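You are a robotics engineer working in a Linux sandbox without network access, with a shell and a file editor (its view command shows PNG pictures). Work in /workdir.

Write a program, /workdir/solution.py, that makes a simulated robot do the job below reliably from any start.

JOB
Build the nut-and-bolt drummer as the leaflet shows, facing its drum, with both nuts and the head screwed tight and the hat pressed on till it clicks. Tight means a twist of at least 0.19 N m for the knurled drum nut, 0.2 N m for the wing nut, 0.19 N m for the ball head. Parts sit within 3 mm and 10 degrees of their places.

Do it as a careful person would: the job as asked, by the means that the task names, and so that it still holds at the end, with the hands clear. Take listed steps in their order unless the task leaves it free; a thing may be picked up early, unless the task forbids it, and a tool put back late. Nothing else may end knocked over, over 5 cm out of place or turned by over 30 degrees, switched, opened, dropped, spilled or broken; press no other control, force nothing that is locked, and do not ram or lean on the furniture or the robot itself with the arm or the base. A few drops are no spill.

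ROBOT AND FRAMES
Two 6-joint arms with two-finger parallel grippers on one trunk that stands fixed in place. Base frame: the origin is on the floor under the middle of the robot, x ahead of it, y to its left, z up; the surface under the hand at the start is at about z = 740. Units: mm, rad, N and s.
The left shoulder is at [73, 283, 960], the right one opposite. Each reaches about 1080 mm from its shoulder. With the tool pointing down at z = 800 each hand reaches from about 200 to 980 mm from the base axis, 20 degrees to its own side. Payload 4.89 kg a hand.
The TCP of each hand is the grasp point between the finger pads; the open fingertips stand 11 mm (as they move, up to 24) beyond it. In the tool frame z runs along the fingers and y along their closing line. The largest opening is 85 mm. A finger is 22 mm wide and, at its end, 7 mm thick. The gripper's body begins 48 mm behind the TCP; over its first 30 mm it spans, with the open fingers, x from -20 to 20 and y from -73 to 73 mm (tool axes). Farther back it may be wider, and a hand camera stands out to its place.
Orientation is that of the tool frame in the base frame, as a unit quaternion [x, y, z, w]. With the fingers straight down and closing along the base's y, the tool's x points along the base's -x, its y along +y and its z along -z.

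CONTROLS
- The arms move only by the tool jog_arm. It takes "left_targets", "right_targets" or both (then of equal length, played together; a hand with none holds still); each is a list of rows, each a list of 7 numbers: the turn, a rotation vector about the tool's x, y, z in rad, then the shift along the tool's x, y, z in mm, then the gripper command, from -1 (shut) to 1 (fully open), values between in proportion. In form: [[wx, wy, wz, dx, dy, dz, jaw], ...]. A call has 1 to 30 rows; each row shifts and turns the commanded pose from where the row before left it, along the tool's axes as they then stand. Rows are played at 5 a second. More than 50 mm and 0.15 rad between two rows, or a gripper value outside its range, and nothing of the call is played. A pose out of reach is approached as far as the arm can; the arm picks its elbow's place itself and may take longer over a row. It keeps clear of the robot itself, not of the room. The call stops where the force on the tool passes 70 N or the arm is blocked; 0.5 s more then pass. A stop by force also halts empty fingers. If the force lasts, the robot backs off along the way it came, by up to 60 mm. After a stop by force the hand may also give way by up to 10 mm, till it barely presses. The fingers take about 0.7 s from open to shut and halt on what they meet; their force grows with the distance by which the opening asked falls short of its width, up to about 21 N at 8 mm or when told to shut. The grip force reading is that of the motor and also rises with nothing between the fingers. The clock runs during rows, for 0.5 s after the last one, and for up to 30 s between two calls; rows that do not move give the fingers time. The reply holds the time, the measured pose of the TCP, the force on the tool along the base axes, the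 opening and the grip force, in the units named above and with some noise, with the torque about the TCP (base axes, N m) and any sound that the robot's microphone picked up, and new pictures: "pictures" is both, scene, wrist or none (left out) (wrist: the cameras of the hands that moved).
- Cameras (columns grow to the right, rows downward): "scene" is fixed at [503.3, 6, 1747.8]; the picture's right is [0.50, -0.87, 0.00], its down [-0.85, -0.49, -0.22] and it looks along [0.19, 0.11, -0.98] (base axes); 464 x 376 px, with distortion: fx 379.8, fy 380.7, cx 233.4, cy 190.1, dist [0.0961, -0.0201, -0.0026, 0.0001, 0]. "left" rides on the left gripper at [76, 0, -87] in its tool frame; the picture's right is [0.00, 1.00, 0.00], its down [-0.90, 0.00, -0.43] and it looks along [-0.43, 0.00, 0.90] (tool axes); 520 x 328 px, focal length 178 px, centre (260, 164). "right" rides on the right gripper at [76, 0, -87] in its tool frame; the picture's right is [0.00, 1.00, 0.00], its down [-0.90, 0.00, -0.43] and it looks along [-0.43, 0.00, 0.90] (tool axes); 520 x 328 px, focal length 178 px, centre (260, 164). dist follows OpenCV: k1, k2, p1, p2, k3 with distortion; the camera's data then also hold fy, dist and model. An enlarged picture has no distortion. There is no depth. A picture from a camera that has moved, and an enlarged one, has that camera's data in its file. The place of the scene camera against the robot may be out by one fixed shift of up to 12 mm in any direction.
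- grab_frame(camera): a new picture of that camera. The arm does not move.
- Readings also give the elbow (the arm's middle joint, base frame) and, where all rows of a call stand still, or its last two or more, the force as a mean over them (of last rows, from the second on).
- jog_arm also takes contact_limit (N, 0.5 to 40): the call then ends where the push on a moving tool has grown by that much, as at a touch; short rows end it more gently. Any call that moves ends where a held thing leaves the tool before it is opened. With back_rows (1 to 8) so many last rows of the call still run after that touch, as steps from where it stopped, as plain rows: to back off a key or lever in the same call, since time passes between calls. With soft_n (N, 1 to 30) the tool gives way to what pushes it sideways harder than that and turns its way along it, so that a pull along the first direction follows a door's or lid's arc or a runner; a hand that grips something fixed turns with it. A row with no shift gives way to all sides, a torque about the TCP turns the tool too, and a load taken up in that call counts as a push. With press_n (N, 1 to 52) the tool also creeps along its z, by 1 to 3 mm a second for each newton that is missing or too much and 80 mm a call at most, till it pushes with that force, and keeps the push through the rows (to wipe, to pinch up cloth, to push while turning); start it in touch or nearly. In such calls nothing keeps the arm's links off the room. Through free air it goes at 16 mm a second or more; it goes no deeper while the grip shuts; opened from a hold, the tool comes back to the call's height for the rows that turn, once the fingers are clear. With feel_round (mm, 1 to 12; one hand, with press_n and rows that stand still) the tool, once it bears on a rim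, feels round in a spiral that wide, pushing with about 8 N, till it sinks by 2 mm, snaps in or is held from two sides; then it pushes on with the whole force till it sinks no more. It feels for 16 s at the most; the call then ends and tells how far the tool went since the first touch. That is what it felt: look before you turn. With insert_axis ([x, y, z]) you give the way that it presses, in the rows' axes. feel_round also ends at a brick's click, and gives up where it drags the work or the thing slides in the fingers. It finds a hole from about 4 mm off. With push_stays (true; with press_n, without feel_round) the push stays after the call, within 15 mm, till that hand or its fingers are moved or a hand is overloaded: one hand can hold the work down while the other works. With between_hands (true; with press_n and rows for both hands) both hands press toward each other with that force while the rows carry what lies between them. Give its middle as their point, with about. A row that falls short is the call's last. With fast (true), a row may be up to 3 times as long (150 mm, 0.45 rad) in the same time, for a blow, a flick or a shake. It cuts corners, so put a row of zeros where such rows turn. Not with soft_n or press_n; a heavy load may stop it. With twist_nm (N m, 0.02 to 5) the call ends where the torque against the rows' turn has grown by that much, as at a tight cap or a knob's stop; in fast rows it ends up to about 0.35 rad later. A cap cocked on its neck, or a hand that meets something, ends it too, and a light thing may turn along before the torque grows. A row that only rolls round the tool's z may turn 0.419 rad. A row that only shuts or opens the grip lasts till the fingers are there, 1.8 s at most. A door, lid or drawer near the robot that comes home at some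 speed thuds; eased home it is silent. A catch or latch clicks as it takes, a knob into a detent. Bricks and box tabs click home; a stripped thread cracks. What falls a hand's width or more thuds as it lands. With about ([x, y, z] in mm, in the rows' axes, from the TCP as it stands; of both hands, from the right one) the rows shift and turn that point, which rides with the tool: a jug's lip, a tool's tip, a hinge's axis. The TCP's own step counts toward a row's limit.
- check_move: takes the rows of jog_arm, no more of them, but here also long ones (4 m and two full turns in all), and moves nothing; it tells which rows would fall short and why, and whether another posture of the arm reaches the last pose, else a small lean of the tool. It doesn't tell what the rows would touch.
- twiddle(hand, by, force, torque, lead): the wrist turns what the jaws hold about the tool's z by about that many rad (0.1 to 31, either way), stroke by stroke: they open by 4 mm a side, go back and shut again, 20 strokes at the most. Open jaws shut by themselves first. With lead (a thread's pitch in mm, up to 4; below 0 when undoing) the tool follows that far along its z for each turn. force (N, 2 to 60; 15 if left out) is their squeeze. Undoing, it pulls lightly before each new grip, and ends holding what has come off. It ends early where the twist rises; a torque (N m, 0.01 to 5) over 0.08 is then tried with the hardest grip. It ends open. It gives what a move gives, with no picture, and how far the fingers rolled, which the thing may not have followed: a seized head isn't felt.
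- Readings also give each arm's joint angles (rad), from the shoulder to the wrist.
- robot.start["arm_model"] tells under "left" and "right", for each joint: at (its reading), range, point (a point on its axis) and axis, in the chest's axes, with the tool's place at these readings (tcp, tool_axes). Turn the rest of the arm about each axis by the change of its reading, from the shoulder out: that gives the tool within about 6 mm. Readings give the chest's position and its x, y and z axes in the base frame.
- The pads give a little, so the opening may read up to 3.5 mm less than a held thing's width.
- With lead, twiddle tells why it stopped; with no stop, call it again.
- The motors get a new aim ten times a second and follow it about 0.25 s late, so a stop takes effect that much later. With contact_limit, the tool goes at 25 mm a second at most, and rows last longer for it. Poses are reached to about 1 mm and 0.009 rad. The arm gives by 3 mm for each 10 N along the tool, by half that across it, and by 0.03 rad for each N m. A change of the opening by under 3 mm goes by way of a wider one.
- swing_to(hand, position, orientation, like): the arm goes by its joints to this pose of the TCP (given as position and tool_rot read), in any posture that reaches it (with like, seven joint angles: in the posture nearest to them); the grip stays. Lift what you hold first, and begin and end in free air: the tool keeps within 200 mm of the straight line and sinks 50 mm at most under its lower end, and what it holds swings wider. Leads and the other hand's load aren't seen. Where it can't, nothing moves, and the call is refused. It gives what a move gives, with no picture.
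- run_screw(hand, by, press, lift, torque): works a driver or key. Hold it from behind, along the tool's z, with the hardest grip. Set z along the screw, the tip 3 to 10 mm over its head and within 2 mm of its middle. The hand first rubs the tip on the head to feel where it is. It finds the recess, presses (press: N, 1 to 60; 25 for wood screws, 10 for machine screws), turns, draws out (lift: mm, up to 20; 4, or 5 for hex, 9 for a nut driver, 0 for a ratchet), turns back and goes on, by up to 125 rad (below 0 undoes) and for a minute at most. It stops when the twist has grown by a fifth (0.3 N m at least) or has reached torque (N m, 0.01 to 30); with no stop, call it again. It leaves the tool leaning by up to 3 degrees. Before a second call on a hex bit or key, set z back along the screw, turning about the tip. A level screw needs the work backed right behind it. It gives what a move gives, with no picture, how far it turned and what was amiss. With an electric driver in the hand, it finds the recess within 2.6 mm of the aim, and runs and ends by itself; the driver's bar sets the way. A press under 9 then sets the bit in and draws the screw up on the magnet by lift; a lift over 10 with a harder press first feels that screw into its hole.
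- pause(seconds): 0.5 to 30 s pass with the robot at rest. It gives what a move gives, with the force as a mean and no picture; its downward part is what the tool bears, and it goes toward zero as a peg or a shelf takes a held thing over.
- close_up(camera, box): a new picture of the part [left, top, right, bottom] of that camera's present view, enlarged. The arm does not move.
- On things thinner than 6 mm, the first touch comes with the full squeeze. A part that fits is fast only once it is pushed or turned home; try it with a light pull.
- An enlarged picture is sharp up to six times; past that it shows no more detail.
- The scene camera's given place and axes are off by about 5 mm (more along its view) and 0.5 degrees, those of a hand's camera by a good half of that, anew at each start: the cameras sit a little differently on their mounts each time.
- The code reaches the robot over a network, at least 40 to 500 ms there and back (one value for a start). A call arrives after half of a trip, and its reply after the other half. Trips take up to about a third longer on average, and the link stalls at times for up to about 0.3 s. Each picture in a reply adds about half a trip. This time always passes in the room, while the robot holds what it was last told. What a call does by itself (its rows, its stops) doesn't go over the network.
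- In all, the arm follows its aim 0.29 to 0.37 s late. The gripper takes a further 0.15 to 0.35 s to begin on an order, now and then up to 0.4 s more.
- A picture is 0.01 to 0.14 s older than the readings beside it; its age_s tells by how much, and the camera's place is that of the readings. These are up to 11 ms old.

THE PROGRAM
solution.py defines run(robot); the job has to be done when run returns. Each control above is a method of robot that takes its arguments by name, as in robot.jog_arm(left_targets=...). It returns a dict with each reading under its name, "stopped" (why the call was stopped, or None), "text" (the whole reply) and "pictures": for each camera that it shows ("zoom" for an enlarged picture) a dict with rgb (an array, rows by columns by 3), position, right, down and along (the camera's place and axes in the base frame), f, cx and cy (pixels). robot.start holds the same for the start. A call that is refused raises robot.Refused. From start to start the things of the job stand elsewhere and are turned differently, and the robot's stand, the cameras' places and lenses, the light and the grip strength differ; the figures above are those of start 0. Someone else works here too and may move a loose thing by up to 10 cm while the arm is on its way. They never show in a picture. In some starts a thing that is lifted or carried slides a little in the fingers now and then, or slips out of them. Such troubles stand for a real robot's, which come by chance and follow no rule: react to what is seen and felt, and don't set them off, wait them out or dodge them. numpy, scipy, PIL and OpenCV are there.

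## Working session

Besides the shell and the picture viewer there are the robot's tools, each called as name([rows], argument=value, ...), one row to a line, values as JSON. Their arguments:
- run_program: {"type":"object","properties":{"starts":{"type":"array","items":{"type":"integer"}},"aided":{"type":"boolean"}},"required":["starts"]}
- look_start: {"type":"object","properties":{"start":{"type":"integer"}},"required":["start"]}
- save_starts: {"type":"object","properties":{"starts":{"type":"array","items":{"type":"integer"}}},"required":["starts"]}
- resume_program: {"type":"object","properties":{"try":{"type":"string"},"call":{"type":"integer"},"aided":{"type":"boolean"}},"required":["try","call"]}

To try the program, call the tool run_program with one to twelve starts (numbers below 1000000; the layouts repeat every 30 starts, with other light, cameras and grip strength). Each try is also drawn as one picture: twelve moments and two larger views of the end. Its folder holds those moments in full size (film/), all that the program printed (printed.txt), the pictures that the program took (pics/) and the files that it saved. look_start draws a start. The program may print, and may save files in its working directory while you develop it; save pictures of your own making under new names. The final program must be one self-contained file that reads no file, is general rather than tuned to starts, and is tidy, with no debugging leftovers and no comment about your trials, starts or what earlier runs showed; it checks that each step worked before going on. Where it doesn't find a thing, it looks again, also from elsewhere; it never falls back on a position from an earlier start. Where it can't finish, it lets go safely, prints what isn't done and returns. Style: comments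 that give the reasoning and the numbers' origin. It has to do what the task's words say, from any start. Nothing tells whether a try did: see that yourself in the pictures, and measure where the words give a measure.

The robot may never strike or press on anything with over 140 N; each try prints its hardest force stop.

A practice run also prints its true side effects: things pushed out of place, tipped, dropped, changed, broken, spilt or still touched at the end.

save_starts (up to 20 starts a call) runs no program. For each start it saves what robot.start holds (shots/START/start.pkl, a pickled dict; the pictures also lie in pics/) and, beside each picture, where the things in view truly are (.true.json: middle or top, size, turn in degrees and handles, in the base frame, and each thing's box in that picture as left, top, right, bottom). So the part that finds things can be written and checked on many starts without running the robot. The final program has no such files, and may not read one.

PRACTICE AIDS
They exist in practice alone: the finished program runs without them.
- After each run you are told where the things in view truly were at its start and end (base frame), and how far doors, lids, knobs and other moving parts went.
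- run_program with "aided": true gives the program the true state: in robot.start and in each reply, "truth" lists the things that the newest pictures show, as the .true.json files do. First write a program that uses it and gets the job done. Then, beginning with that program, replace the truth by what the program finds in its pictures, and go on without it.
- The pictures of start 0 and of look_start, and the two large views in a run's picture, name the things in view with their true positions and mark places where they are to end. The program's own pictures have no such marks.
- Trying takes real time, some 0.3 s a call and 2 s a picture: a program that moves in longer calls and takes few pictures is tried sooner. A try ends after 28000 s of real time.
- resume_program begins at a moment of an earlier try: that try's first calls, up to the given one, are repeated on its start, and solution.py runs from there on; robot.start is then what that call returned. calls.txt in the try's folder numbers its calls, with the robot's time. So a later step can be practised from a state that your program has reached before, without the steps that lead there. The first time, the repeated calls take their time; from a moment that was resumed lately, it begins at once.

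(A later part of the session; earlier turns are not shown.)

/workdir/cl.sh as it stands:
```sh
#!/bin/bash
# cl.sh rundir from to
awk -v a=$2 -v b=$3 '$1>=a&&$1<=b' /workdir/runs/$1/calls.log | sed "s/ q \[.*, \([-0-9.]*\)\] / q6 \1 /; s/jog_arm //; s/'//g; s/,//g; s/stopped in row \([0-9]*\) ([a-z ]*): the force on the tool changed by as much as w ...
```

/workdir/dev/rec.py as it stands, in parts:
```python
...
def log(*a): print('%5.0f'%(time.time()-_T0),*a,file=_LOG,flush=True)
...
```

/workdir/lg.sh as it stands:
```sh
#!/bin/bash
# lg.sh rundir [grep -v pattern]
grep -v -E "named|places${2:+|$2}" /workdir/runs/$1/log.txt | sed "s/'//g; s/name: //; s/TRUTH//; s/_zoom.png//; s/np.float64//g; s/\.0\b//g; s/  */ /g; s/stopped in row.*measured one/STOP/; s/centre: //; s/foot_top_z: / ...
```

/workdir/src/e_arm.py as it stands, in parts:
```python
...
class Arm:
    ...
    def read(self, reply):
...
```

```bash
cd /workdir && W=170 ./lg.sh 027_start30 | tail -n +1 | awk 'NR>18' | head -150
```

```text
 581 SAVED 1 223
 594 inspect drum skin 0.78 [ 669.91 -154.7 764.43] [-0.46 0.1 0.19] 0
 594 plan left 0.94 44 54 final True lean 0 0 tip [ 0. 0. -3.] goal [695.16 68.19 799.72]
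 601 last look 264 0.82 [ 0.25 -0.02 -0.05]
 617 held 269 [0.63 0.6 0.57 0.54 0.51 0.49 0.13] tool shift [-0.37 0.04 -0.14] turn [ 0.2 -0.3 0.01]
 622 held 272 [0.65 0.62 0.59 0.56 0.56 0.28 0.28] tool shift [ 0.17 0.41 -0.06] turn [ 0.21 -0.07 0.02]
 623 base 273 0 0.61 [ 0.01 -0.16] [0.08]
 629 hover 0 [-0.22 0.13 10.95] [-0.26 -0.2 0.13]
 631 peck 10 [-0.33 0.03 5.45] [-0.4 0.4 0.2]
 632 held 279 [0.67 0.64 0.61 0.58 0.58 0.56 0.36] tool shift [ 0.24 -0.25 0.07] turn [0.18 0.14 0.01]
 635 slid to [ 0.18 -0.01 4.51] 4.999996367025005 [0.1 0.7 0.4]
 651 base 287 0 0.64 [0.13 0.31] [0.01]
 651 on post 286 0.9 [ 0.35 0.34 -0.01] [ 0.03 -0.2 0.47]
 652 SAVED 2 261
 662 inspect knurled drum nut 0.36 [605.72 254.93 748.74] [-0.03 -0.39 -0.36] 18
 662 plan left 0.92 24.4 34.4 final True lean 18 0 tip [0. 0. 8.] goal [695.32 68.35 797.72]
 667 last look 303 0.51 [-0.05 -0.11 -0.2 ]
 681 held 309 [0.51 0.52 0.47 0.46 0.14 0.09 0.13] tool shift [-0.92 -0.02 -0.01] turn [0. 0.49 0.02]
 685 held 311 [0.5 0.47 0.44 0.41 0.34 0.13 0.04] tool shift [-0.03 0.18 0.04] turn [0. 0.05 0.08]
 687 base 312 0 0.57 [-0.13 -0.31] [-0.11]
 702 hover 0 [-0.18 0.21 8.77] [-0.14 -0.11 -0.08]
 732 first turn None [-0.48 -0.91 4.98] [-4.3 2.67 1.17]
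 737 pull 1.5 [-0.48 -0.84 4.97] [-2.9 0.19 -1.36]
 741 pull 3 [0.42 1.32 6.66] [ 0.06 0.06 -7.16]
 763 base 334 0 0.41 [1.34 1.05] [0.18]
 763 on post 333 0.54 [0.16 0.39 5.31] [-1.56 1.13 -7.99]
 772 base 344 0 0.58 [ 0.03 -0.25] [-0.82]
 790 stroke 5.6 4.42 False [ 0.02 -0.05 0.02] [-0.14 -0.25]
 797 base 351 0 0.61 [-0.2 0.09] [-0.07]
 815 stroke 5.6 3.53 False [-0.06 0.09 0.02] [-0.35 -0.15]
 824 base 359 0 0.62 [-0.48 0.25] [-0.31]
 841 stroke 5.6 2.64 False [-0.07 0.09 0.01] [-0.9 0.1]
 849 base 366 0 0.61 [0.23 0.01] [0.02]
 868 stroke 5.59 1.75 False [-0.05 0.06 0.02] [-0.66 0.12]
 877 base 374 0 0.61 [-0.26 -0.84] [-1.31]
 923 stroke 5.58 0.86 False [-0.01 0.02 0.01] [-1.2 -0.72]
 934 base 383 0 0.13 [-0.42 0.51] [-0.05]
 934 base 383 4 0.15 [-6.36 0.63] [1.21]
 934 base 383 10 0.36 [-11.65 6.13] [-4.97]
 954 stroke 1.81 0.57 True [0. 0. 0.03] [-13.88 5.5 ]
 964 base 390 0 0.05 [ 0.02 -0.79] [-0.51]
 965 base 390 4 0.11 [-0.34 2.66] [9.03]
 965 base 390 10 0.14 [11.09 8.01] [-0.17]
 976 base [689.52 58.04 751.01] [(0.38580996419245206), (0.5963273108444631)]
 1015 cal left [689.98 61.91 751. ] [ -0.02 0. -95.49] [-0.83 1.61 -1.94] [-0.11 0.23 -0.16] 7 0.6279018071640602
 1015 MISHAP knurled drum nut the base wasnt where it had stood
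 1025 base 427 0 0.65 [-0. 0.1] [-0.03]
 1025 on post 426 0.54 [-0.06 -0.41 0.86] [ 1.07 1.82 11.93]
 1034 base 438 0 0.56 [-0.34 -0.47] [-0.03]
 1080 stroke 5.51 -0.02 True [ 0.01 0.02 -0.15] [-0.35 -0.47]
 1088 base 446 0 0.55 [-0.72 0.57] [-0.63]
 1111 stroke 0.48 -0.09 True [-0.08 0.01 -0.19] [-1.19 0.11]
 1117 base 454 0 0.61 [0.37 0.35] [-0.69]
 1124 stroke 0.03 -0.1 True [ 0.02 0.05 -0.06] [-0.96 0.47]
 1139 base 464 0 0.7 [0.25 0.37] [-0.16]
 1140 on post 463 0.51 [-0.08 -0.39 -0.16] [ 1.71 0.95 13.34]
 1141 SAVED 3 428
 1153 inspect cymbal tube 0.73 [750.37 -69.76 785.93] [ 0.58 -0.93 0.97] 0
 1153 plan left 0.37 12 22 final True lean 0 0 tip [ 0. 0. 22.] goal [682.21 3.27 759.01]
 1159 last look 480 0.72 [-0.08 -0.06 -0.11]
 1174 held 485 [0.7 0.67 0.64 0.62 0.28 0.28 0.15] tool shift [-0.22 0.22 -0.06] turn [ 0.18 0.36 -0.01]
 1177 held 487 [0.71 0.69 0.65 0.62 0.21 0.19 0.3 ] tool shift [ 0.29 -0.23 0.1 ] turn [ 0.04 -0.05 -0. ]
 1179 base 488 0 0.64 [-0.13 0.2 ] [0.18]
 1181 hover 0 [-0.26 0.12 80.96] [-0.07 0.09 -0.16]
 1184 peck 79 [-0.08 -0.08 73.56] [ 0.3 0.4 -1.1]
 1185 held 492 [0.7 0.67 0.64 0.61 0.27 0.27 0.12] tool shift [-0.24 0.27 -0.11] turn [-0. -0.01 -0. ]
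 1196 slid to [-0.46 0.51 1.27] 0 [-3. -1.9 1.8]
 1211 base 501 0 0.63 [ 0.24 -0.07] [-0.21]
 1211 on post 500 0.73 [-0.59 0.27 0.07] [-0.06 -0.04 8.23]
 1212 SAVED 4 463
 1227 inspect cymbal 0.68 [ 755.37 -154.64 765.77] [0.11 0.13 0.07] 0
 1227 plan right 1.09 48 58 final True lean 0 0 tip [ 0. 0. -8.5] goal [682.3 3.42 826.01]
 1232 last look 517 0.8 [-0.17 0.05 0.07]
 1244 held 522 [ 0.51 0.49 0.46 0.42 0.44 0.16 -0.03] tool shift [ 0.12 0.51 -0.02] turn [-0.19 -0.38 -0.03]
 1248 held 524 [ 0.5 0.47 0.45 0.42 0.41 0.28 -0.03] tool shift [ 0.04 0.35 -0. ] turn [-0.2 0.01 -0.03]
 1250 base 525 0 0.47 [0.43 0.28] [0.46]
 1260 hover 0 [ 0.03 0.23 10.75] [ 0.04 -0.18 -0.22]
 1263 peck 9 [ 0.34 -0.03 4.65] [-1. 2.6 1.2]
 1264 held 535 [ 0.56 0.54 0.5 0.48 0.47 0.19 -0.03] tool shift [ 0.03 -0.02 0.03] turn [-0.26 -0.13 -0.02]
 1268 slid to [-0.23 0.16 0.21] 0 [-2.5 1.3 1.9]
 1281 base 542 0 0.48 [-0.48 0.04] [-0.35]
 1282 on post 541 0.79 [-0.07 0.94 -0.04] [ 0.02 -0.19 6.96]
 1283 SAVED 5 503
 1299 inspect wing nut 0.48 [872.91 4.62 745.8 ] [ 0.15 0.27 -0.42] 89
 1301 plan right 15.32 31.108522989256556 36.10852298925656 final False lean 15 15 tip [-0.05 -3.56 19.74] goal [665.73 -73.88 757.69]
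 1308 last look 558 0.45 [-0.09 0.05 -0.07]
 1326 held 564 [ 0.07 0.02 0.12 -0.03 -0.02 -0.03 -0.03] tool shift [-8. -0.14 -1.26] turn [-0.01 1.92 -0.03]
 1332 set down [-0.11 0.03 -0.01] [0.2 0.2 1.4]
 1339 MISHAP wing nut it has turned in the fingers
 1357 inspect wing nut 0.5 [658.3 -94.83 756.97] [ -0.97 -14.96 -0.64] 91
 1358 plan right 7.91 26.438448471494212 36.43844847149421 final False lean 45 23 tip [-9.68 1.14 1.48] goal [691.77 -84.73 754.97]
 1366 last look 579 0.64 [-0.23 0.1 -0.43]
 1384 held 584 [0.49 0.48 0.45 0.42 0.42 0.42 0.42] tool shift [-0.42 0.33 -0.14] turn [-0.07 -0.05 0.9 ]
 1391 set down [0.69 0.32 2.84] [-0.6 -1.2 0.5]
 1412 inspect wing nut 0.51 [692.36 -85.15 759.59] [ 2.3 -5.56 -5.11] 1
 1412 plan right 0.67 13 23 final True lean 0 0 tip [0. 0. 1.9] goal [682.37 3.73 831. ]
 1418 last look 598 0.58 [-0.26 -0.1 -0.07]
 1433 held 604 [0.51 0.48 0.45 0.42 0.21 0.19 0.08] tool shift [0.03 0.13 0. ] turn [0.01 0.14 0.45]
 1438 held 606 [0.54 0.51 0.48 0.44 0.29 0.13 0.08] tool shift [ 0.12 0.2 -0. ] turn [ 0. -0.06 0.21]
 1441 base 607 0 0.58 [0.03 0.2 ] [-0.02]
 1444 hover 0 [ 0.13 -0.24 9.18] [-0.05 -0.14 0.16]
 1479 first turn None [1.33 1.9 4.78] [-0.19 0.03 -3.42]
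 1486 pull 1.5 [1.23 1.89 4.98] [-0.17 0.42 -5.06]
 1507 base 621 0 0.49 [ 0.55 -0.73] [0.2]
 1507 on post 620 0.63 [-0.25 0.39 4.82] [ 0.04 -0.02 -3.65]
 1516 base 630 0 0.47 [-0.01 0.48] [0.08]
 1533 stroke 3.08 4.33 False [-0.01 0.06 0.04] [0.08 0.47]
 1540 base 638 0 0.55 [-0. 0.02] [0.14]
 1554 stroke 3.15 3.83 False [ 0. -0.04 0.03] [0.22 0.47]
 1562 base 645 0 0.55 [0.08 0.02] [-0.07]
 1578 stroke 3.13 3.33 False [-0.08 0.11 0.05] [0.23 0.49]
 1587 base 652 0 0.56 [-0.42 0.26] [-0.15]
 1603 stroke 3.14 2.83 False [-0.02 0.09 0.05] [-0.35 0.77]
 1614 base 659 0 0.55 [ 0.17 -0.06] [-0.02]
 1629 stroke 3.14 2.33 False [0. 0.07 0.07] [-0.19 0.72]
 1637 base 667 0 0.53 [-0.34 0.15] [-0.14]
 1651 stroke 3.14 1.83 False [-0.03 0. 0.02] [-0.68 0.88]
 1660 base 674 0 0.54 [0.23 0.04] [0.09]
 1677 stroke 3.14 1.33 False [0.03 0.04 0.03] [-0.35 0.91]
 1687 base 681 0 0.56 [0.07 0.02] [-0.03]
 1722 stroke 3.15 0.83 False [-0.02 -0.06 0.04] [-0.3 0.93]
 1732 base 688 0 0.54 [ 0.27 -0. ] [0.28]
 1767 stroke 3.14 0.33 False [ 0.04 -0.01 0.02] [0.25 0.89]
 1775 base 696 0 0.56 [ 0.07 -0.14] [-0.14]
 1809 stroke 3.14 -0.17 False [-0.02 -0.03 0.05] [0.18 0.76]
 1817 base 703 0 0.58 [-0.51 0.14] [-0.18]
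 1848 stroke 2.81 -0.61 True [-0.04 -0.08 -0.12] [-0.51 0.93]
 1858 base 710 0 0.5 [-0.15 0.41] [-0.45]
 1885 stroke 0.36 -0.67 True [-0.01 0.01 -0.1 ] [-1.13 1.4 ]
 1891 base 717 0 0.55 [-0.15 0.21] [-0.09]
 1923 stroke 0.56 -0.76 True [-0.03 -0.01 -0.03] [-1.37 1.62]
 1940 base 728 0 0.08 [-0.07 0.09] [-0.09]
 1940 base 728 4 0.11 [-1.66 -2.32] [-0.85]
 1941 base 728 10 0.1 [-4.71 -4.68] [2.65]
 1948 base [705.52 54.04 751.01] [(0.31073493771502914), (0.44715542282971676)]
 1993 cal right [706.88 58.52 750.55] [ -0.4 0.52 -115.16] [ 0.09 2.57 -2.16] [ 0.38 -0.21 0.15] 7 0.3178448817755564
 1993 MISHAP wing nut the base wasnt where it had stood
 2004 base 767 0 0.54 [-0.41 0.13] [0.07]
 2004 on post 766 0.36 [-0.09 -0.72 -0.04] [ 0.35 1. 22.11]
 2011 base 776 0 0.5 [ 0.23 -0.25] [-0.39]
 2021 stroke 0.07 -0.06 True [ 0.01 0.06 -0.26] [-0.13 -0.08]
 2028 base 784 0 0.46 [0.52 0.15] [-0.81]
 2044 stroke 0.22 -0.09 True [-0.1 0.01 0.13] [-0.38 0.43]
 2052 base 791 0 0.03 [-0.11 -0.61] [-0.19]
 2052 base 791 4 0.11 [ 3.46 -4.74] [-2.97]
 2052 base 791 10 0.23 [ 3.82 -12.9 ] [-11.54]
 2091 stroke 1.19 -0.28 False [ 0. -0.32 0.51] [-6.85 -6.21]
 2097 base 799 0 0.07 [0.55 0.23] [0.08]
 2097 base 799 4 0.07 [ 1.26 -5.06] [-2.98]
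 2097 base 799 10 0.09 [11.76 7.8 ] [0.21]
```

View /workdir/runs/027_start30/film.png

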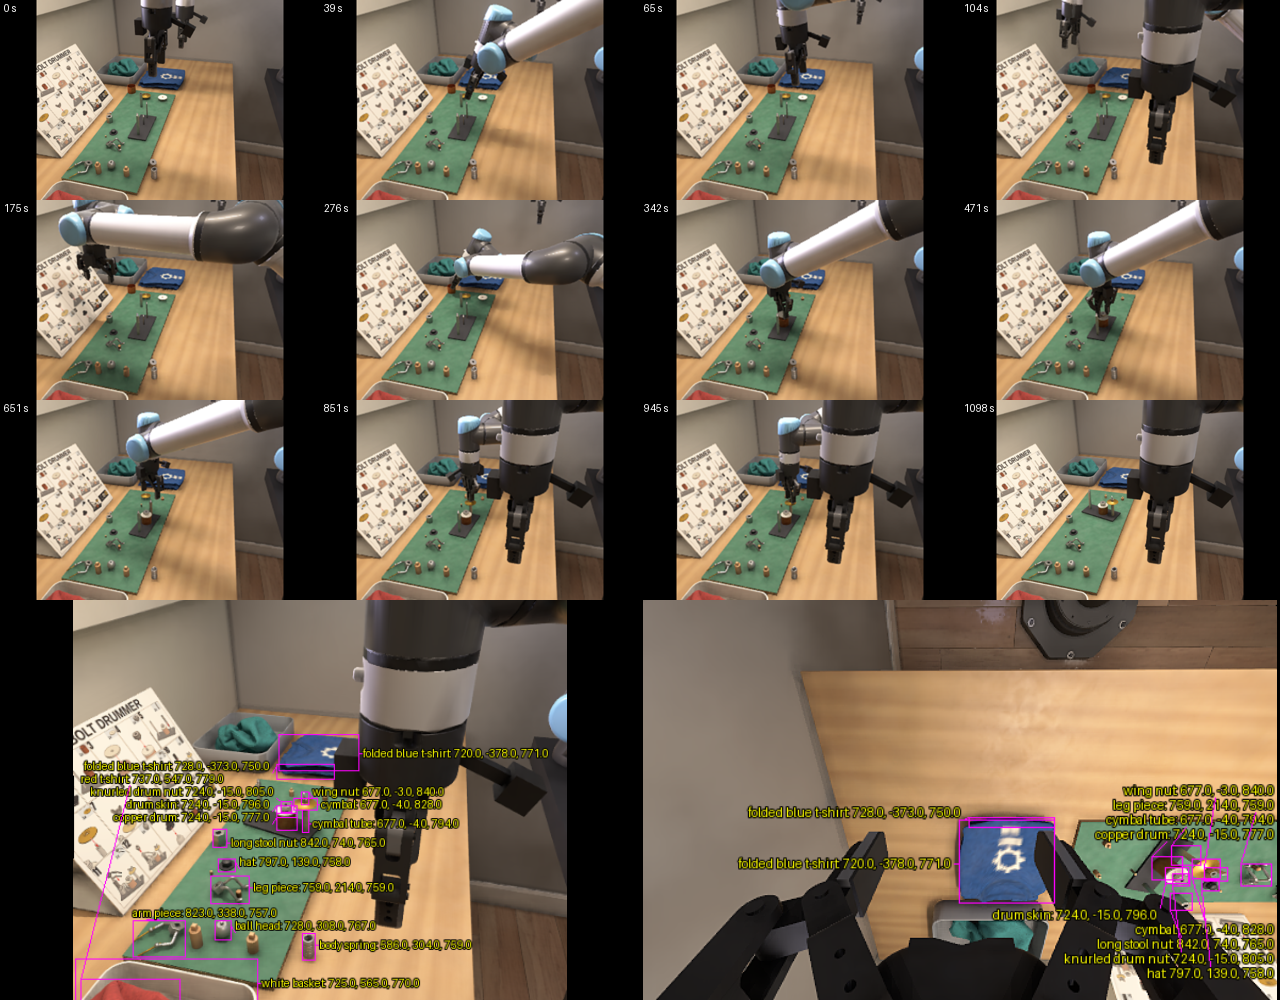

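```bash
cd /workdir && W=170 ./lg.sh 027_start30 | tail -22; grep -n "twist" runs/027_start30/calls.log | awk '{print $1}' | cut -d: -f2 | tr '\n' ' '
```

```text
 File "solution.py", line 2380, in run
 try: s.build();print(BUILT);log(BUILT)
 ~~~~~~~^^
 File "solution.py", line 2141, in build
 findings = self.install(self.to_do[0])
 File "solution.py", line 2155, in install
 return self.finish(part)
 ~~~~~~~~~~~^^^^^^
 File "solution.py", line 2214, in finish
 twist, height = self.screw(part), self.find_on_post(part)
 ~~~~~~~~~~^^^^^^
 File "solution.py", line 2272, in screw
 self.track_base(self.look_at_base(part, nut))
 ~~~~~~~~~~~~~~~^^^^^^^^^^^^^^^^^^^^^^^^^^^^^^
 File "solution.py", line 1834, in track_base
 self.find_base()
 ~~~~~~~~~~~~~~^^
 File "solution.py", line 1710, in find_base
 raise Trouble("the drummers base is not to be seen")
<run_path>.Trouble: the drummers base is not to be seen

 2124 SAVED end 755
287 288 312 319 326 333 340 341 348 401 402 409 416 563 564 586 593 600 607 614 621 628 635 642 649 656 663 670 728 735 742 743 
```

```bash
cd /workdir && W=200 ./cl.sh 027_start30 333 352; echo; W=200 ./cl.sh 027_start30 654 674; echo;  W=200 ./cl.sh 027_start30 726 747
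```

```text
333 t 477.2 l 14 {twist_nm: 0.11} p [697.0 68.4 825.5] o 23.9 16.6 F [0.1 -1.9 -0.2] M [-0.05 0.06 0.02] q6 -2.793 
334 t 478.6 l 1  p [697.4 69.0 827.8] o 32.9 0.0 F [-0.1 1.0 0.8] M [-0.02 0.01 -0.01] q6 -2.794 
335 t 482.6 l 16  p [697.6 69.0 826.8] o 32.9 0.0 F [1.3 0.4 -0.1] M [0.01 0.0 -0.01] q6 2.798 
338 t 483.9 l 1 {cl: 10.0} p [695.6 68.9 825.3] o 32.9 0.0 F [0.1 -0.6 0.4] M [-0.01 -0.02 0.01] q6 2.775 
339 t 485.2 l 1  p [695.5 68.6 825.6] o 24.3 43.5 F [-2.4 -2.2 0.9] M [0.0 0.02 0.01] q6 2.775 
340 t 493.0 l 30 {twist_nm: 0.11} p [695.8 68.8 824.9] o 24.3 42.5 F [-0.8 0.6 -2.2] M [-0.04 0.01 0.01] q6 -1.115 
341 t 496.3 l 13 {twist_nm: 0.11} p [696.6 69.5 824.9] o 24.3 42.8 F [-0.5 0.9 -4.3] M [-0.01 0.02 0.01] q6 -2.803 
342 t 498.9 l 1  p [696.9 69.8 826.4] o 32.9 0.0 F [0.0 0.5 -0.2] M [0.0 -0.01 -0.03] q6 -2.805 
343 t 502.8 l 16  p [695.8 69.4 826.9] o 32.9 0.1 F [-0.2 0.0 0.1] M [0.0 -0.01 -0.02] q6 2.798 
346 t 505.0 l 4 {cl: 10.0} p [683.9 74.6 825.4] o 33.3 1.5 F [2.6 2.3 1.2] M [0.06 -0.06 0.06] q6 2.71 
347 t 506.3 l 1  p [683.4 76.2 825.1] o 22.3 42.7 F [1.2 6.6 -1.0] M [0.1 -0.04 0.08] q6 2.714 
348 t 510.1 l 30 {twist_nm: 0.11} p [682.6 73.8 825.0] o 0.0 31.1 F [0.6 0.1 -0.7] M [0.0 0.0 0.03] q6 0.902 stopped in row 16 (left hand): the held thing left the tool; the commanded pose is now the 
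349 t 511.7 l 1  p [682.6 73.7 825.1] o 32.9 0.0 F [0.8 -0.2 0.5] M [-0.03 0.01 0.02] q6 0.908 
350 t 513.9 l 7  p [683.7 74.8 826.2] o 33.5 2.0 F [0.1 3.3 1.8] M [0.13 0.32 -0.45] q6 2.791 

654 t 959.2 r 1 {cl: 10.0} p [682.7 3.1 857.0] o 41.3 0.1 F [0.5 0.2 0.6] M [-0.01 -0.02 -0.04] q6 -0.339 
655 t 960.8 r 1  p [682.7 3.2 857.1] o 12.0 42.6 F [-0.6 -0.4 0.8] M [0.11 -0.03 0.05] q6 -0.342 
656 t 966.3 r 25 {twist_nm: 0.11} p [682.6 3.9 856.6] o 12.0 42.5 F [-0.8 -1.4 -0.4] M [-0.04 -0.08 -0.12] q6 2.468 TWIST23
657 t 967.9 r 1  p [682.5 4.0 856.6] o 41.4 0.1 F [0.1 0.8 0.1] M [0.01 0.01 0.01] q6 2.456 
658 t 970.7 r 10  p [681.3 4.4 856.7] o 41.4 0.0 F [-0.1 -0.6 0.5] M [0.02 -0.01 0.03] q6 -0.675 
661 t 972.0 r 1 {cl: 10.0} p [681.6 3.5 857.5] o 41.4 0.1 F [0.4 0.0 -0.7] M [0.07 0.04 -0.02] q6 -0.667 
662 t 973.6 r 1  p [682.2 3.8 857.3] o 12.1 42.4 F [0.4 -0.4 -0.8] M [0.11 0.05 -0.01] q6 -0.668 
663 t 979.0 r 30 {twist_nm: 0.30000000000000004} p [681.8 3.9 857.3] o 12.1 42.5 F [-1.0 0.7 0.5] M [-0.01 0.01 -0.1] q6 -0.307 TWIST10
664 t 980.4 r 1  p [681.8 3.9 857.3] o 40.0 0.0 F [-0.3 0.1 0.3] M [-0.03 -0.02 -0.01] q6 -0.307 
665 t 981.8 r 3  p [681.8 3.9 857.3] o 40.0 0.0 F [1.2 0.0 0.6] M [-0.02 0.03 -0.03] q6 -0.307 
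668 t 983.1 r 1 {cl: 10.0} p [683.0 4.0 857.5] o 40.0 0.0 F [-0.9 -0.1 -0.6] M [0.01 -0.01 -0.01] q6 -0.307 
669 t 984.6 r 1  p [682.6 4.3 857.4] o 12.4 42.6 F [-1.7 0.8 -0.9] M [-0.07 -0.03 0.12] q6 -0.302 
670 t 990.1 r 30 {twist_nm: 0.30000000000000004} p [681.4 3.8 857.4] o 11.9 42.5 F [-0.3 0.5 -0.4] M [-0.03 -0.01 -0.03] q6 0.257 TWIST16
671 t 991.5 r 1  p [681.4 3.8 857.5] o 39.9 0.0 F [0.3 0.2 0.0] M [0.0 0.0 0.01] q6 0.251 
672 t 992.8 r 2  p [682.6 4.0 873.0] o 40.5 0.0 F [-0.6 -0.2 -0.2] M [0.0 -0.04 0.02] q6 0.251 
673 t 994.6 r 1  p [682.6 4.1 873.1] o 85.3 0.0 F [0.2 -0.1 0.7] M [0.0 0.0 0.0] q6 0.251 
674 t 996.6 r 6  p [651.4 -74.6 910.0] o 85.3 0.0 F [0.2 -0.6 -0.5] M [0.0 0.0 0.01] q6 0.346 

726 t 1043.0 r 7 {cl: 10.0} p [680.9 4.7 855.2] o 40.8 0.1 F [0.2 0.1 0.3] M [0.01 -0.03 0.01] q6 0.188 
727 t 1044.6 r 1  p [681.0 3.7 855.3] o 12.6 42.7 F [-0.1 -3.6 1.1] M [-0.05 0.03 -0.05] q6 0.19 
728 t 1045.6 r 21 {twist_nm: 0.11} p [680.7 4.8 855.5] o 12.1 42.6 F [-1.9 2.0 0.1] M [0.01 0.06 -0.26] q6 0.255 TWIST3
729 t 1047.0 r 1  p [681.1 3.9 855.6] o 41.3 0.1 F [0.5 0.5 0.5] M [-0.01 -0.02 -0.04] q6 0.243 
730 t 1048.4 r 3  p [682.0 4.0 855.4] o 41.3 0.1 F [-0.5 0.4 -0.3] M [-0.03 -0.01 -0.01] q6 0.251 
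733 t 1049.7 r 1 {cl: 10.0} p [682.8 4.3 857.5] o 41.3 0.0 F [-0.5 -0.3 0.2] M [-0.02 0.02 0.01] q6 0.269 
734 t 1051.3 r 1  p [682.3 5.0 857.3] o 12.2 42.4 F [-0.6 2.8 0.6] M [-0.17 -0.01 0.11] q6 0.267 
735 t 1053.9 r 30 {twist_nm: 0.30000000000000004} p [681.1 3.6 857.5] o 12.2 43.1 F [0.8 -0.4 0.4] M [-0.1 0.01 0.13] q6 0.492 TWIST7
736 t 1055.3 r 1  p [681.1 3.6 857.5] o 40.7 0.1 F [-0.1 0.0 -0.3] M [0.0 -0.01 -0.03] q6 0.49 
737 t 1058.0 r 10  p [681.3 3.4 857.4] o 40.7 0.1 F [-0.2 0.1 1.0] M [-0.01 0.06 0.0] q6 -2.641 
740 t 1059.8 r 2 {cl: 10.0} p [675.9 -1.8 856.8] o 40.7 0.1 F [-0.2 0.5 0.0] M [0.0 0.0 -0.01] q6 -2.449 
741 t 1061.3 r 1  p [675.7 0.1 857.5] o 15.8 42.7 F [-1.9 3.7 1.5] M [0.41 -0.13 0.47] q6 -2.464 
742 t 1069.7 r 30 {twist_nm: 0.30000000000000004} p [676.7 -0.7 856.8] o 13.1 42.9 F [3.2 3.0 -0.1] M [0.1 -0.32 0.56] q6 -1.302 
743 t 1070.7 r 1 {twist_nm: 0.30000000000000004} p [676.3 -0.6 856.8] o 13.1 43.0 F [0.9 -0.6 1.0] M [0.0 -0.32 0.51] q6 -1.258 
744 t 1072.2 r 1  p [676.2 -1.9 857.1] o 40.3 0.2 F [0.2 1.0 -0.9] M [-0.02 0.05 0.01] q6 -1.248 
745 t 1073.6 r 3  p [675.0 -1.9 857.3] o 40.3 0.0 F [0.6 0.5 -0.3] M [-0.03 0.0 0.01] q6 -1.257 
```

```bash
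cd /workdir && cat mont.py | head -20; ls runs/027_start30/pics | grep -E "^(37[3-6]|38[2-5]|39[0-2])_" ; cat dev/t_peg.py | head -40
```

```text
import sys
from PIL import Image, ImageDraw
def mont(files,out,cols=3,scale=1.0):
    ims=[Image.open(f).convert('RGB') if isinstance(f,str) else Image.fromarray(f) for f in files]
    w=int(max(i.width for i in ims)*scale);h=int(max(i.height for i in ims)*scale)
    rows=(len(ims)+cols-1)//cols
    W=Image.new('RGB',(w*cols,h*rows))
    for k,i in enumerate(ims):
        i=i.resize((int(i.width*scale),int(i.height*scale)),Image.LANCZOS)
        if isinstance(files[k],str): ImageDraw.Draw(i).text((2,2),files[k].split('/')[-1],fill=(255,255,0))
        W.paste(i,(w*(k%cols),h*(k//cols)))
    W.save(out)
if __name__=='__main__':
    mont(sys.argv[4:],sys.argv[1],int(sys.argv[2]),float(sys.argv[3]))
374_zoom.json
374_zoom.png
375_zoom.json
375_zoom.png
383_zoom.json
383_zoom.png
384_zoom.json
384_zoom.png
390_zoom.json
390_zoom.png
391_zoom.json
391_zoom.png
from tools import *
def load_views(run):
    out={};f=open(f'/workdir/runs/{run}/views.pkl','rb')
    while True:
        try: d=pickle.load(f)
        except EOFError: return out
        out[int(d['file'].split('_')[0])]=d
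def view(run,n,V={}):
    if run not in V: V[run]=load_views(run)
    d=V[run][n];p=json.load(open(f'/workdir/runs/{run}/pics/'+d['file'].replace('.png','.json')))
    p['rgb']=cv2.imread(f'/workdir/runs/{run}/pics/'+d['file'])[...,::-1]
    p['position']=np.array(p['position'])
    return View(p,d['bias'],d['correction'],[(Fingers(d['opening']),d['pose'])])
def state(path):
    f=open('/workdir/runs/'+path+'.pkl','rb');start=pickle.load(f);K=kit()
    class U(pickle.Unpickler):
        def persistent_load(u,i): return next(p for p in K if p.name==i[1]) if i[0]=='part' else i
    d=U(f).load();b=Bench();vars(b).update(d['b']);return b,K,start,d
if __name__=='__main__':
    b,K,_,_=state('014_start10/state_10')
    s=Shape(1,.5).lathe([(3,0),(3,12)],(10,-150))
    mont([draw(view('014_start10',n),[(s,b.mat)]) for n in (746,748)],'/tmp/m.png',2,.6)
```

```bash
cd /workdir && P=runs/027_start30/pics; python mont.py /tmp/m.png 3 0.62 $P/374_zoom.png $P/383_zoom.png $P/390_zoom.png; python -c "
from PIL import Image; print(Image.open('/tmp/m.png').size)"
```

```text
(966, 203)
```

View /tmp/m.png

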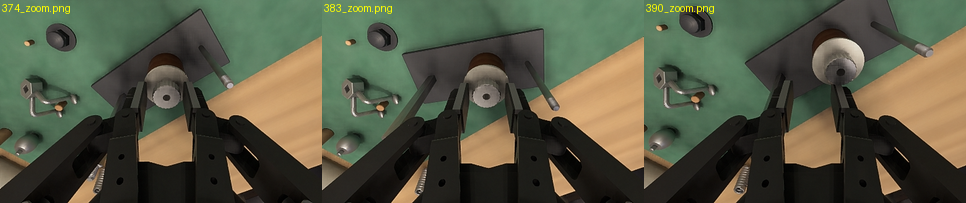

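```bash
cd /workdir && for r in runs/02[57]_*; do echo "$(basename $r): $(grep -n -E ' cal |SAVED 0' $r/log.txt | awk '{printf "%s %s %s(%.2f) | ", $1,$3,$4,$NF}' | cut -c1-200)"; done
python - <<'E'
import glob,re,numpy as np
for r in sorted(glob.glob('/workdir/runs/0[12][57]_*')):
    L=[l.split() for l in open(r+'/log.txt') if re.search(r' base \d+_zoom',l)]
    s0=[float(l[4]) for l in L if l[3]=='0']
    if s0: print(r[-12:],len(s0),np.percentile(s0,[0,5,50]).round(2),[(l[2][:3],l[3],l[4],' '.join(l[5:])) for l in L if l[3]!='0'][:4] if '30' not in r[-3:] else '')
E
grep -h press_n runs/024*/calls.log | cut -c1-600
```

```text
025_start12: 3: cal left(0.64) | 5: cal right(0.62) | 19: SAVED 0(175.00) | 
025_start14: 3: cal left(0.56) | 5: cal right(0.61) | 18: SAVED 0(165.00) | 
025_start19: 3: cal left(0.60) | 5: cal right(0.60) | 19: SAVED 0(180.00) | 
025_start3: 3: cal left(0.57) | 5: cal right(0.57) | 18: SAVED 0(186.00) | 
025_start4: 3: cal left(0.64) | 5: cal right(0.63) | 19: SAVED 0(170.00) | 
025_start8: 3: cal left(0.60) | 5: cal right(0.59) | 18: SAVED 0(208.00) | 
027_start30: 3: cal left(0.63) | 5: cal right(0.56) | 19: SAVED 0(183.00) | 76: cal left(0.63) | 167: cal right(0.32) | 
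027_start31: 3: cal left(0.62) | 5: cal right(0.51) | 19: SAVED 0(181.00) | 
027_start35: 3: cal left(0.63) | 5: cal right(0.60) | 19: SAVED 0(180.00) | 
027_start37: 3: cal left(0.62) | 5: cal right(0.54) | 19: SAVED 0(165.00) | 
027_start40: 3: cal left(0.64) | 5: cal right(0.56) | 20: SAVED 0(246.00) | 
027_start41: 3: cal left(0.57) | 5: cal right(0.55) | 19: SAVED 0(192.00) | 
s/015_start0 20 [0.36 0.4  0.5 ] []
/015_start12 16 [0.18 0.32 0.58] [('413', '4', '0.65', '[-1.71 -4.13] [-1.95]')]
s/015_start5 78 [0.13 0.34 0.54] [('556', '4', '0.55', '[ 2.64 -3.95] [0.87]')]
s/015_start6 30 [0.46 0.47 0.49] []
s/017_start0 19 [0.11 0.42 0.49] [('377', '4', '0.5', '[0.04 0.43] [-3.26]')]
/017_start11 56 [0.13 0.35 0.52] [('735', '4', '0.52', '[ 3.23 -1.38] [-4.19]')]
/017_start17 65 [0.23 0.39 0.54] [('367', '4', '0.57', '[0.44 3.84] [0.18]')]
s/017_start2 63 [0.08 0.31 0.44] [('374', '4', '0.43', '[-4.71 -3.42] [-4.85]'), ('411', '4', '0.42', '[1.35 1.88] [-4.55]')]
s/017_start6 64 [0.32 0.38 0.51] []
s/017_start9 60 [0.23 0.34 0.54] [('397', '4', '0.56', '[1.33 0.89] [-1.99]')]
/025_start12 63 [0.12 0.37 0.54] [('430', '4', '0.59', '[ 2.59 -3.64] [0.49]')]
/025_start14 59 [0.29 0.35 0.49] []
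/025_start19 68 [0.37 0.41 0.48] []
s/025_start3 60 [0.26 0.37 0.53] [('372', '4', '0.52', '[0.42 2.71] [0.]')]
s/025_start4 59 [0.37 0.41 0.54] []
s/025_start8 61 [0.15 0.3  0.53] [('741', '4', '0.2', '[5.73 7.25] [-4.77]'), ('741', '10', '0.54', '[4.81 0.03] [-4.85]')]
/027_start30 43 [0.03 0.07 0.55] 
/027_start31 60 [0.27 0.36 0.52] []
/027_start35 64 [0.19 0.44 0.57] [('389', '4', '0.58', '[-2.84 -4.54] [-8.57]')]
/027_start37 78 [0.17 0.23 0.53] [('362', '4', '0.33', '[ 2.12 -1.46] [-2.02]'), ('404', '4', '0.42', '[-3.38 -0.2 ] [-3.22]'), ('441', '4', '0.61', '[ 4.54 -1.18] [-4.55]'), ('775', '4', '0.3', '[2.05 0.37] [-1.42]')]
/027_start40 61 [0.32 0.38 0.48] []
/027_start41 69 [0.29 0.32 0.53] []
177 t 282.2 jog_arm r 23 {'press_n': 4.0} p [586.2, -65.5, 775.1] o 20.1 0.0 F [2.9, 0.2, 4.0] M [0.01, -0.09, -0.01] q [0.38, 0.634, 0.0, 1.752, 2.386, 1.571, -2.871] 
```

```bash
cd /workdir && for r in runs/02[57]_*; do grep -B2 -E ' base [0-9]+_zoom.png 4 ' $r/log.txt | grep -v -E '^--|png 0 ' | sed "s/  */ /g" | paste - - | cut -c1-170 | sed "s/^/$(basename $r|cut -c10-) /"; done | grep -v '^30'
python - <<'E'
import glob,re,numpy as np
a=[];b=[]
for r in sorted(glob.glob('/workdir/runs/02[57]_*')):
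    L=open(r+'/calls.log').read().split('\n')
    for i,l in enumerate(L):
        if "'twist_nm': 0.11" in l or "'twist_nm': 0.29" in l or "'twist_nm': 0.3" in l:
            f=lambda l: eval(re.search(r'F (\[.*?\])',l).group(1))[2]
            if 'twist' not in L[i-1]: a.append(f(L[i-1]))
            b.append(f(l))
print(np.percentile(a,[0,5,25,50,75,95,100]),np.percentile(b,[0,5,25,50,75,95,100]))
E
W=150 ./lg.sh 027_start37 | awk '/SAVED 4/,/SAVED 6/' | grep -v -E "base|stroke|held" | head -60
```

```text
12  932 stroke 5.59 -0.37 False [0.11 0. 0.08] [-0.76 0.06]	 944 base 430_zoom.png 4 0.59 [ 2.59 -3.64] [0.49]
3  765 stroke 5.59 4.69 False [-0.02 0.05 -0.02] [0.29 0.02]	 774 base 372_zoom.png 4 0.52 [0.42 2.71] [0.]
8  1767 stroke 0.47 -0.66 True [-0.05 0.01 -0.05] [-0.3 -0.14]	 1773 base 741_zoom.png 4 0.2 [5.73 7.25] [-4.77]
35  921 stroke 5.61 1.52 False [-0.02 0. 0.03] [0.2 0.54]	 932 base 389_zoom.png 4 0.58 [-2.84 -4.54] [-8.57]
37  850 stroke 5.6 1.55 False [-0.07 0.01 -0.01] [-0.02 -0.07]	 864 base 362_zoom.png 4 0.33 [ 2.12 -1.46] [-2.02]
37  1054 stroke 0.32 -0.58 True [-0.03 0.03 -0.13] [-0.31 0.64]	 1069 base 404_zoom.png 4 0.42 [-3.38 -0.2 ] [-3.22]
37  1131 slid to [-1.06 0.35 0.19] -1.1368683772161603e-13 [ 0.4 -0.1 -0.8]	 1147 base 441_zoom.png 4 0.61 [ 4.54 -1.18] [-4.55]
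37  2281 held 774_zoom.png [ 0.68 0.66 0.62 0.59 0.6 -0. 0.03] tool shift [ 0.08 0.15 -0.07] turn [ 0.01 -0.12 0.07]	 2283 base 775_zoom.png 4 0.3 [2.05 0.37] [-1.42]
37  2897 held 1023_zoom.png [0.49 0.47 0.44 0.41 0.28 0.18 0.03] tool shift [ 0.23 0.09 -0.3 ] turn [-0.04 0.98 -0.14]	 2901 base 1024_zoom.png 4 0.33 [3.92 1.54] [3.59]
37  2967 held 1045_zoom.png [0.5 0.48 0.27 0.42 0.29 0.12 0.13] tool shift [ 0.35 -0.42 0.16] turn [ 0.04 0.2 -0.22]	 2971 base 1046_zoom.png 4 0.39 [0.82 2.51] [0.59]
37  3078 held 1077_zoom.png [0.48 0.44 0.42 0.37 0.13 0.09 0.05] tool shift [-0.05 0.23 -0.18] turn [0.08 0.21 0.27]	 3082 base 1078_zoom.png 4 0.18 [ 4.41 -6.58] [4.17]
37  3143 slid to [0.11 0.6 1.98] 0.0 [ 4. -4.4 5.1]	 3160 base 1104_zoom.png 4 0.35 [-5.24 3.3 ] [-4.01]
[-1.4 -0.8 -0.2  0.1  0.5  1.1  2.9] [-5.9 -2.2 -0.4  0.   0.3  1.1  3. ]
 1149 SAVED 4 404
 1160 inspect cymbal 0.74 [ 605.27 -154.73 765.67] [ 0.05 0.05 -0.25] 0
 1160 plan left 1.09 48 58 final True lean 0 0 tip [ 0. 0. -8.5] goal [532.89 21.95 825.97]
 1165 last look 456 0.76 [-0.21 -0.03 -0. ]
 1181 MISHAP cymbal it is caught on something
 1192 inspect cymbal 0.72 [ 604.37 -154.48 765.99] [-0.91 0.24 0.33] 0
 1193 plan left 1.1 48 58 final True lean 0 0 tip [ 0. 0. -8.5] goal [532.89 21.95 825.97]
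 1197 last look 473 0.77 [-0.11 0.05 -0.12]
 1224 hover 0 [0.45 0.25 9.71] [-0.22 0.02 -0.03]
 1227 peck 9 [-0.08 0.32 4.71] [-0.1 -0.4 0.1]
 1231 slid to [-0.66 0.1 0.2 ] 0 [-0.2 0.2 -0.2]
 1244 on post 497 0.84 [0.3 0.14 0.3 ] [ 0.06 -0.02 -0.16]
 1245 SAVED 5 459
 1256 inspect wing nut 0.59 [624.93 10.68 759.52] [-0.24 0.22 -0.06] 0
 1256 plan left 1.56 32.5 42.5 final True lean 0 0 tip [0. 0. 5.] goal [532.9 21.96 830.97]
 1261 last look 513 0.59 [ 0.08 -0.14 0.14]
 1293 hover 0 [ 0.59 -0.07 9.28] [-0.06 0.11 -0.04]
 1317 first turn None [ 1.87 -1.92 6.48] [-2.2 -3.42 2.63]
 1323 pull 1.5 [ 1.52 -2.08 6.37] [-1.62 -3.76 0.63]
 1327 pull 3 [-0.13 -0.6 9.38] [-0.03 -0.04 0.01]
 1330 pull 4.5 [ 0.56 -1.67 10.18] [ 0.25 0.05 -0.21]
 1357 pull 1.5 [0.13 0.77 7.48] [-1.15 -3.87 -1.32]
 1363 pull 3 [-1.18 1.04 8.77] [-0.47 -1.89 -0.71]
 1367 pull 4.5 [-0.52 0.07 11.27] [-0.16 -0.1 -0.27]
 1382 hover 1 [ 0.06 -0.13 8.16] [-0. 0.17 0.26]
 1415 first turn None [ 0.95 -0.89 6.77] [-2. -4.93 0.19]
 1422 pull 1.5 [-0.13 -0.63 8.87] [ 0.14 -0.41 -0.07]
 1425 pull 3 [ 0.01 -0.8 9.67] [ 0.04 0.11 -0.37]
 1429 pull 4.5 [-0.3 -0.77 11.57] [ 0.12 -0.02 -0.08]
 1463 pull 1.5 [-0.29 -0.87 7.27] [-1.51 -2.21 -0.82]
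 1468 pull 3 [-1.61 -0.44 9.16] [ 0.12 0.04 -0.25]
 1472 pull 4.5 [-0.46 0.18 12.06] [-0.04 -0.08 0.04]
 1493 hover 2 [ 0.59 -0.69 8.86] [ 0.06 -0.05 0.1 ]
 1528 first turn None [ 1.45 -0.78 6.56] [ 1.8 -3.19 2.23]
 1535 pull 1.5 [ 1.19 -0.95 7.66] [ 0.5 -0.18 -0.54]
 1540 pull 3 [ 0.34 -1.67 8.76] [-0.02 -0.16 -0.31]
 1543 pull 4.5 [ 0.12 -1.61 10.66] [-0.18 -0.04 -0.23]
 1575 pull 1.5 [-0.04 -0.27 7.56] [ 0.03 -0.29 0.07]
 1580 pull 3 [-0.11 -0.38 9.46] [-0.09 -0.27 0.14]
 1584 pull 4.5 [ 0.14 0.71 11.56] [-0.22 -0.12 -0.06]
 1609 hover 3 [-0.18 -0.07 8.17] [ 0.14 -0.14 0.02]
 1642 first turn None [0.59 0.13 6.97] [ 1.11 -3.95 -0.15]
 1649 pull 1.5 [0.48 0.14 7.26] [-0.81 -3.34 -0.96]
 1655 pull 3 [-0.78 -0.74 9.87] [ 0.27 0.16 -0.16]
 1658 pull 4.5 [-0.72 0.4 10.97] [ 0.03 0.17 -0.2 ]
 1692 pull 1.5 [-0.07 -1.01 7.66] [0.29 2.38 0.41]
 1698 pull 3 [-0.1 -0.77 7.56] [-1.89 2.38 0.54]
 1703 pull 4.5 [ 0.44 0.52 10.86] [-0.19 -0.06 -0.13]
 1727 hover 4 [-0.04 -0.72 9.11] [-0.03 -0.35 0.21]
 1762 first turn None [ 0.78 -0.61 7.71] [-1.24 -2.52 0.48]
 1769 pull 1.5 [0.08 0.85 9.22] [-0.61 -0.64 -0.25]
 1773 pull 3 [-0.4 -1.19 10.82] [-0.04 -0.19 -0.4 ]
 1776 pull 4.5 [ 0.02 -1.04 10.81] [ 0.08 0.07 -0.33]
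 1784 pull 1.5 [-1.22 -1.07 8.91] [-0.01 0.12 -0.31]
 1786 pull 3 [ 0.12 -1.08 10.21] [0.09 0.02 0.08]
 1788 pull 4.5 [ 0.01 -2.02 12.41] [-0.09 -0.01 0. ]
 1793 MISHAP wing nut it doesnt catch on its post
 1808 on post 637 0.34 [-0.08 -0.4 5.82] [-0.09 0.22 -7.8 ]
 2244 on post 751 0.67 [-0.56 0.05 -0.49] [-0.14 0.29 21.63]
 2245 SAVED 6 704
```

```bash
cd /workdir && W=150 ./lg.sh 027_start37 | awk '/SAVED 5/,/SAVED 6/' | grep -E "base|held|first|set down" | head -22; W=150 ./cl.sh 027_start37 470 500 | cut -c1-130 | awk 'NR%2==0'; echo;  W=170 ./cl.sh 027_start37 412 419
```

```text
 1274 held 519 [0.37 0.37 0.34 0.31 0.06 0.02 0.01] tool shift [-0.32 -0.14 0.01] turn [ 0.08 -0.72 -0.95]
 1278 held 521 [0.41 0.41 0.38 0.35 0.12 0.12 0.07] tool shift [-0.09 -0.22 -0.01] turn [ 0.07 -0.14 -0.65]
 1280 base 522 0 0.61 [-0.13 0.69] [-0.01]
 1317 first turn None [ 1.87 -1.92 6.48] [-2.2 -3.42 2.63]
 1369 held 544 [0.44 0.42 0.38 0.36 0.33 0.07 0.06] tool shift [-0.13 -0.01 -0.01] turn [ 0.08 0.61 -0.71]
 1372 base 545 0 0.57 [ 0.45 -0.51] [0.53]
 1415 first turn None [ 0.95 -0.89 6.77] [-2. -4.93 0.19]
 1475 held 566 [0.5 0.47 0.45 0.41 0.08 0.07 0.07] tool shift [-0.79 -0.14 -0.12] turn [ 0.05 0.73 -0.03]
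 1477 base 567 0 0.59 [-0.38 0.89] [0.33]
 1528 first turn None [ 1.45 -0.78 6.56] [ 1.8 -3.19 2.23]
 1587 held 589 [0.54 0.51 0.48 0.45 0.45 0.1 0.05] tool shift [0.07 0.11 0. ] turn [ 0.09 -0.45 -0.21]
 1589 base 590 0 0.56 [-1.11 0.1 ] [1.01]
 1642 first turn None [0.59 0.13 6.97] [ 1.11 -3.95 -0.15]
 1706 held 612 [0.54 0.51 0.48 0.45 0.45 0.08 0.07] tool shift [0.71 0.03 0.25] turn [ 0.07 0.23 -0.05]
 1708 base 613 0 0.53 [-0.3 0.17] [0.36]
 1762 first turn None [ 0.78 -0.61 7.71] [-1.24 -2.52 0.48]
 1808 base 638 0 0.56 [-0.17 -0.45] [-0.66]
 1818 base 648 0 0.54 [0.44 0.7 ] [-0.19]
 1852 base 655 0 0.56 [-0.81 -0.73] [-0.56]
 1881 base 662 0 0.53 [ 0.36 -0.37] [0.03]
 1907 base 669 0 0.58 [-0.48 -0.11] [-0.]
 1932 base 677 0 0.58 [0.02 0.33] [-0.06]
471 t 673.7 l 8 {cl: 10.0} p [626.0 9.7 800.6] o 32.5 20.9 F [-0.4 -0.1 -0.2] M [-0.02 0.0 0.0] q6 0.058 
474 t 679.5 l 6 {cl: 4.0} p [533.7 22.4 871.7] o 32.5 20.7 F [-0.9 0.1 -0.1] M [-0.01 -0.02 -0.01] q6 1.183 
479 t 682.5 l 2  p [533.7 23.6 870.0] o 32.5 20.9 F [-0.7 0.0 0.3] M [0.0 -0.01 0.01] q6 1.164 
481 t 684.8 l 2  p [533.8 26.1 868.8] o 32.5 20.4 F [0.0 0.4 0.3] M [-0.01 0.0 0.01] q6 1.161 
483 t 687.0 l 2  p [533.8 23.5 869.9] o 32.5 20.0 F [0.2 1.0 -0.1] M [-0.03 0.02 0.03] q6 1.164 
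485 t 695.5 l 30 {twist_nm: 0.165} p [528.8 21.0 867.0] o 32.5 20.8 F [-1.9 -3.5 0.3] M [-0.16 0.01 0.02] q6 -2.539 
488 t 699.5 l 6  p [528.6 21.9 867.0] o 32.5 20.9 F [-1.7 -4.1 0.8] M [-0.15 0.05 -0.01] q6 -2.798 
490 t 703.7 l 7  p [529.1 22.5 870.8] o 32.5 21.3 F [-0.2 -0.3 0.3] M [-0.01 0.03 0.0] q6 -2.796 
492 t 712.0 l 4  p [533.6 23.7 867.8] o 32.5 21.0 F [-6.3 -1.0 4.1] M [0.07 0.22 0.0] q6 1.169 
494 t 715.9 l 6  p [535.2 24.9 869.4] o 32.5 20.7 F [-0.6 -1.2 -0.2] M [-0.02 -0.03 0.0] q6 1.164 
496 t 719.1 l 2 {cl: 10.0} p [534.1 24.7 871.0] o 32.5 20.4 F [-0.2 -0.2 -0.2] M [0.02 0.0 -0.03] q6 1.166 

412 t 600.6 l 5  p [607.4 -154.3 799.5] o 58.0 0.0 F [-0.2 0.2 0.9] M [0.02 0.01 -0.01] q6 0.637 
414 t 603.2 l 8 {cl: 4.0} p [606.3 -152.6 774.8] o 58.0 0.1 F [-0.3 0.2 1.0] M [0.01 0.03 0.0] q6 0.646 
415 t 604.7 l 1  p [605.9 -154.0 775.0] o 47.5 20.7 F [1.5 -4.1 0.6] M [-0.05 0.0 0.04] q6 0.646 
416 t 606.0 l 8 {cl: 10.0} p [605.6 -153.7 779.9] o 47.5 20.7 F [-0.1 -2.1 1.8] M [-0.02 0.02 0.03] q6 0.646 TOUCH3
417 t 607.5 l 4 {cl: 10.0} p [605.1 -154.0 774.5] o 47.5 20.6 F [3.3 0.7 1.5] M [-0.01 -0.02 0.02] q6 0.641 
418 t 608.9 l 1  p [604.3 -153.7 773.7] o 57.7 0.1 F [-0.2 0.5 -0.4] M [0.03 0.0 0.01] q6 0.641 
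419 t 610.2 l 3  p [604.4 -153.7 797.7] o 57.7 0.1 F [0.0 1.1 0.3] M [-0.02 0.03 -0.01] q6 0.641 
```

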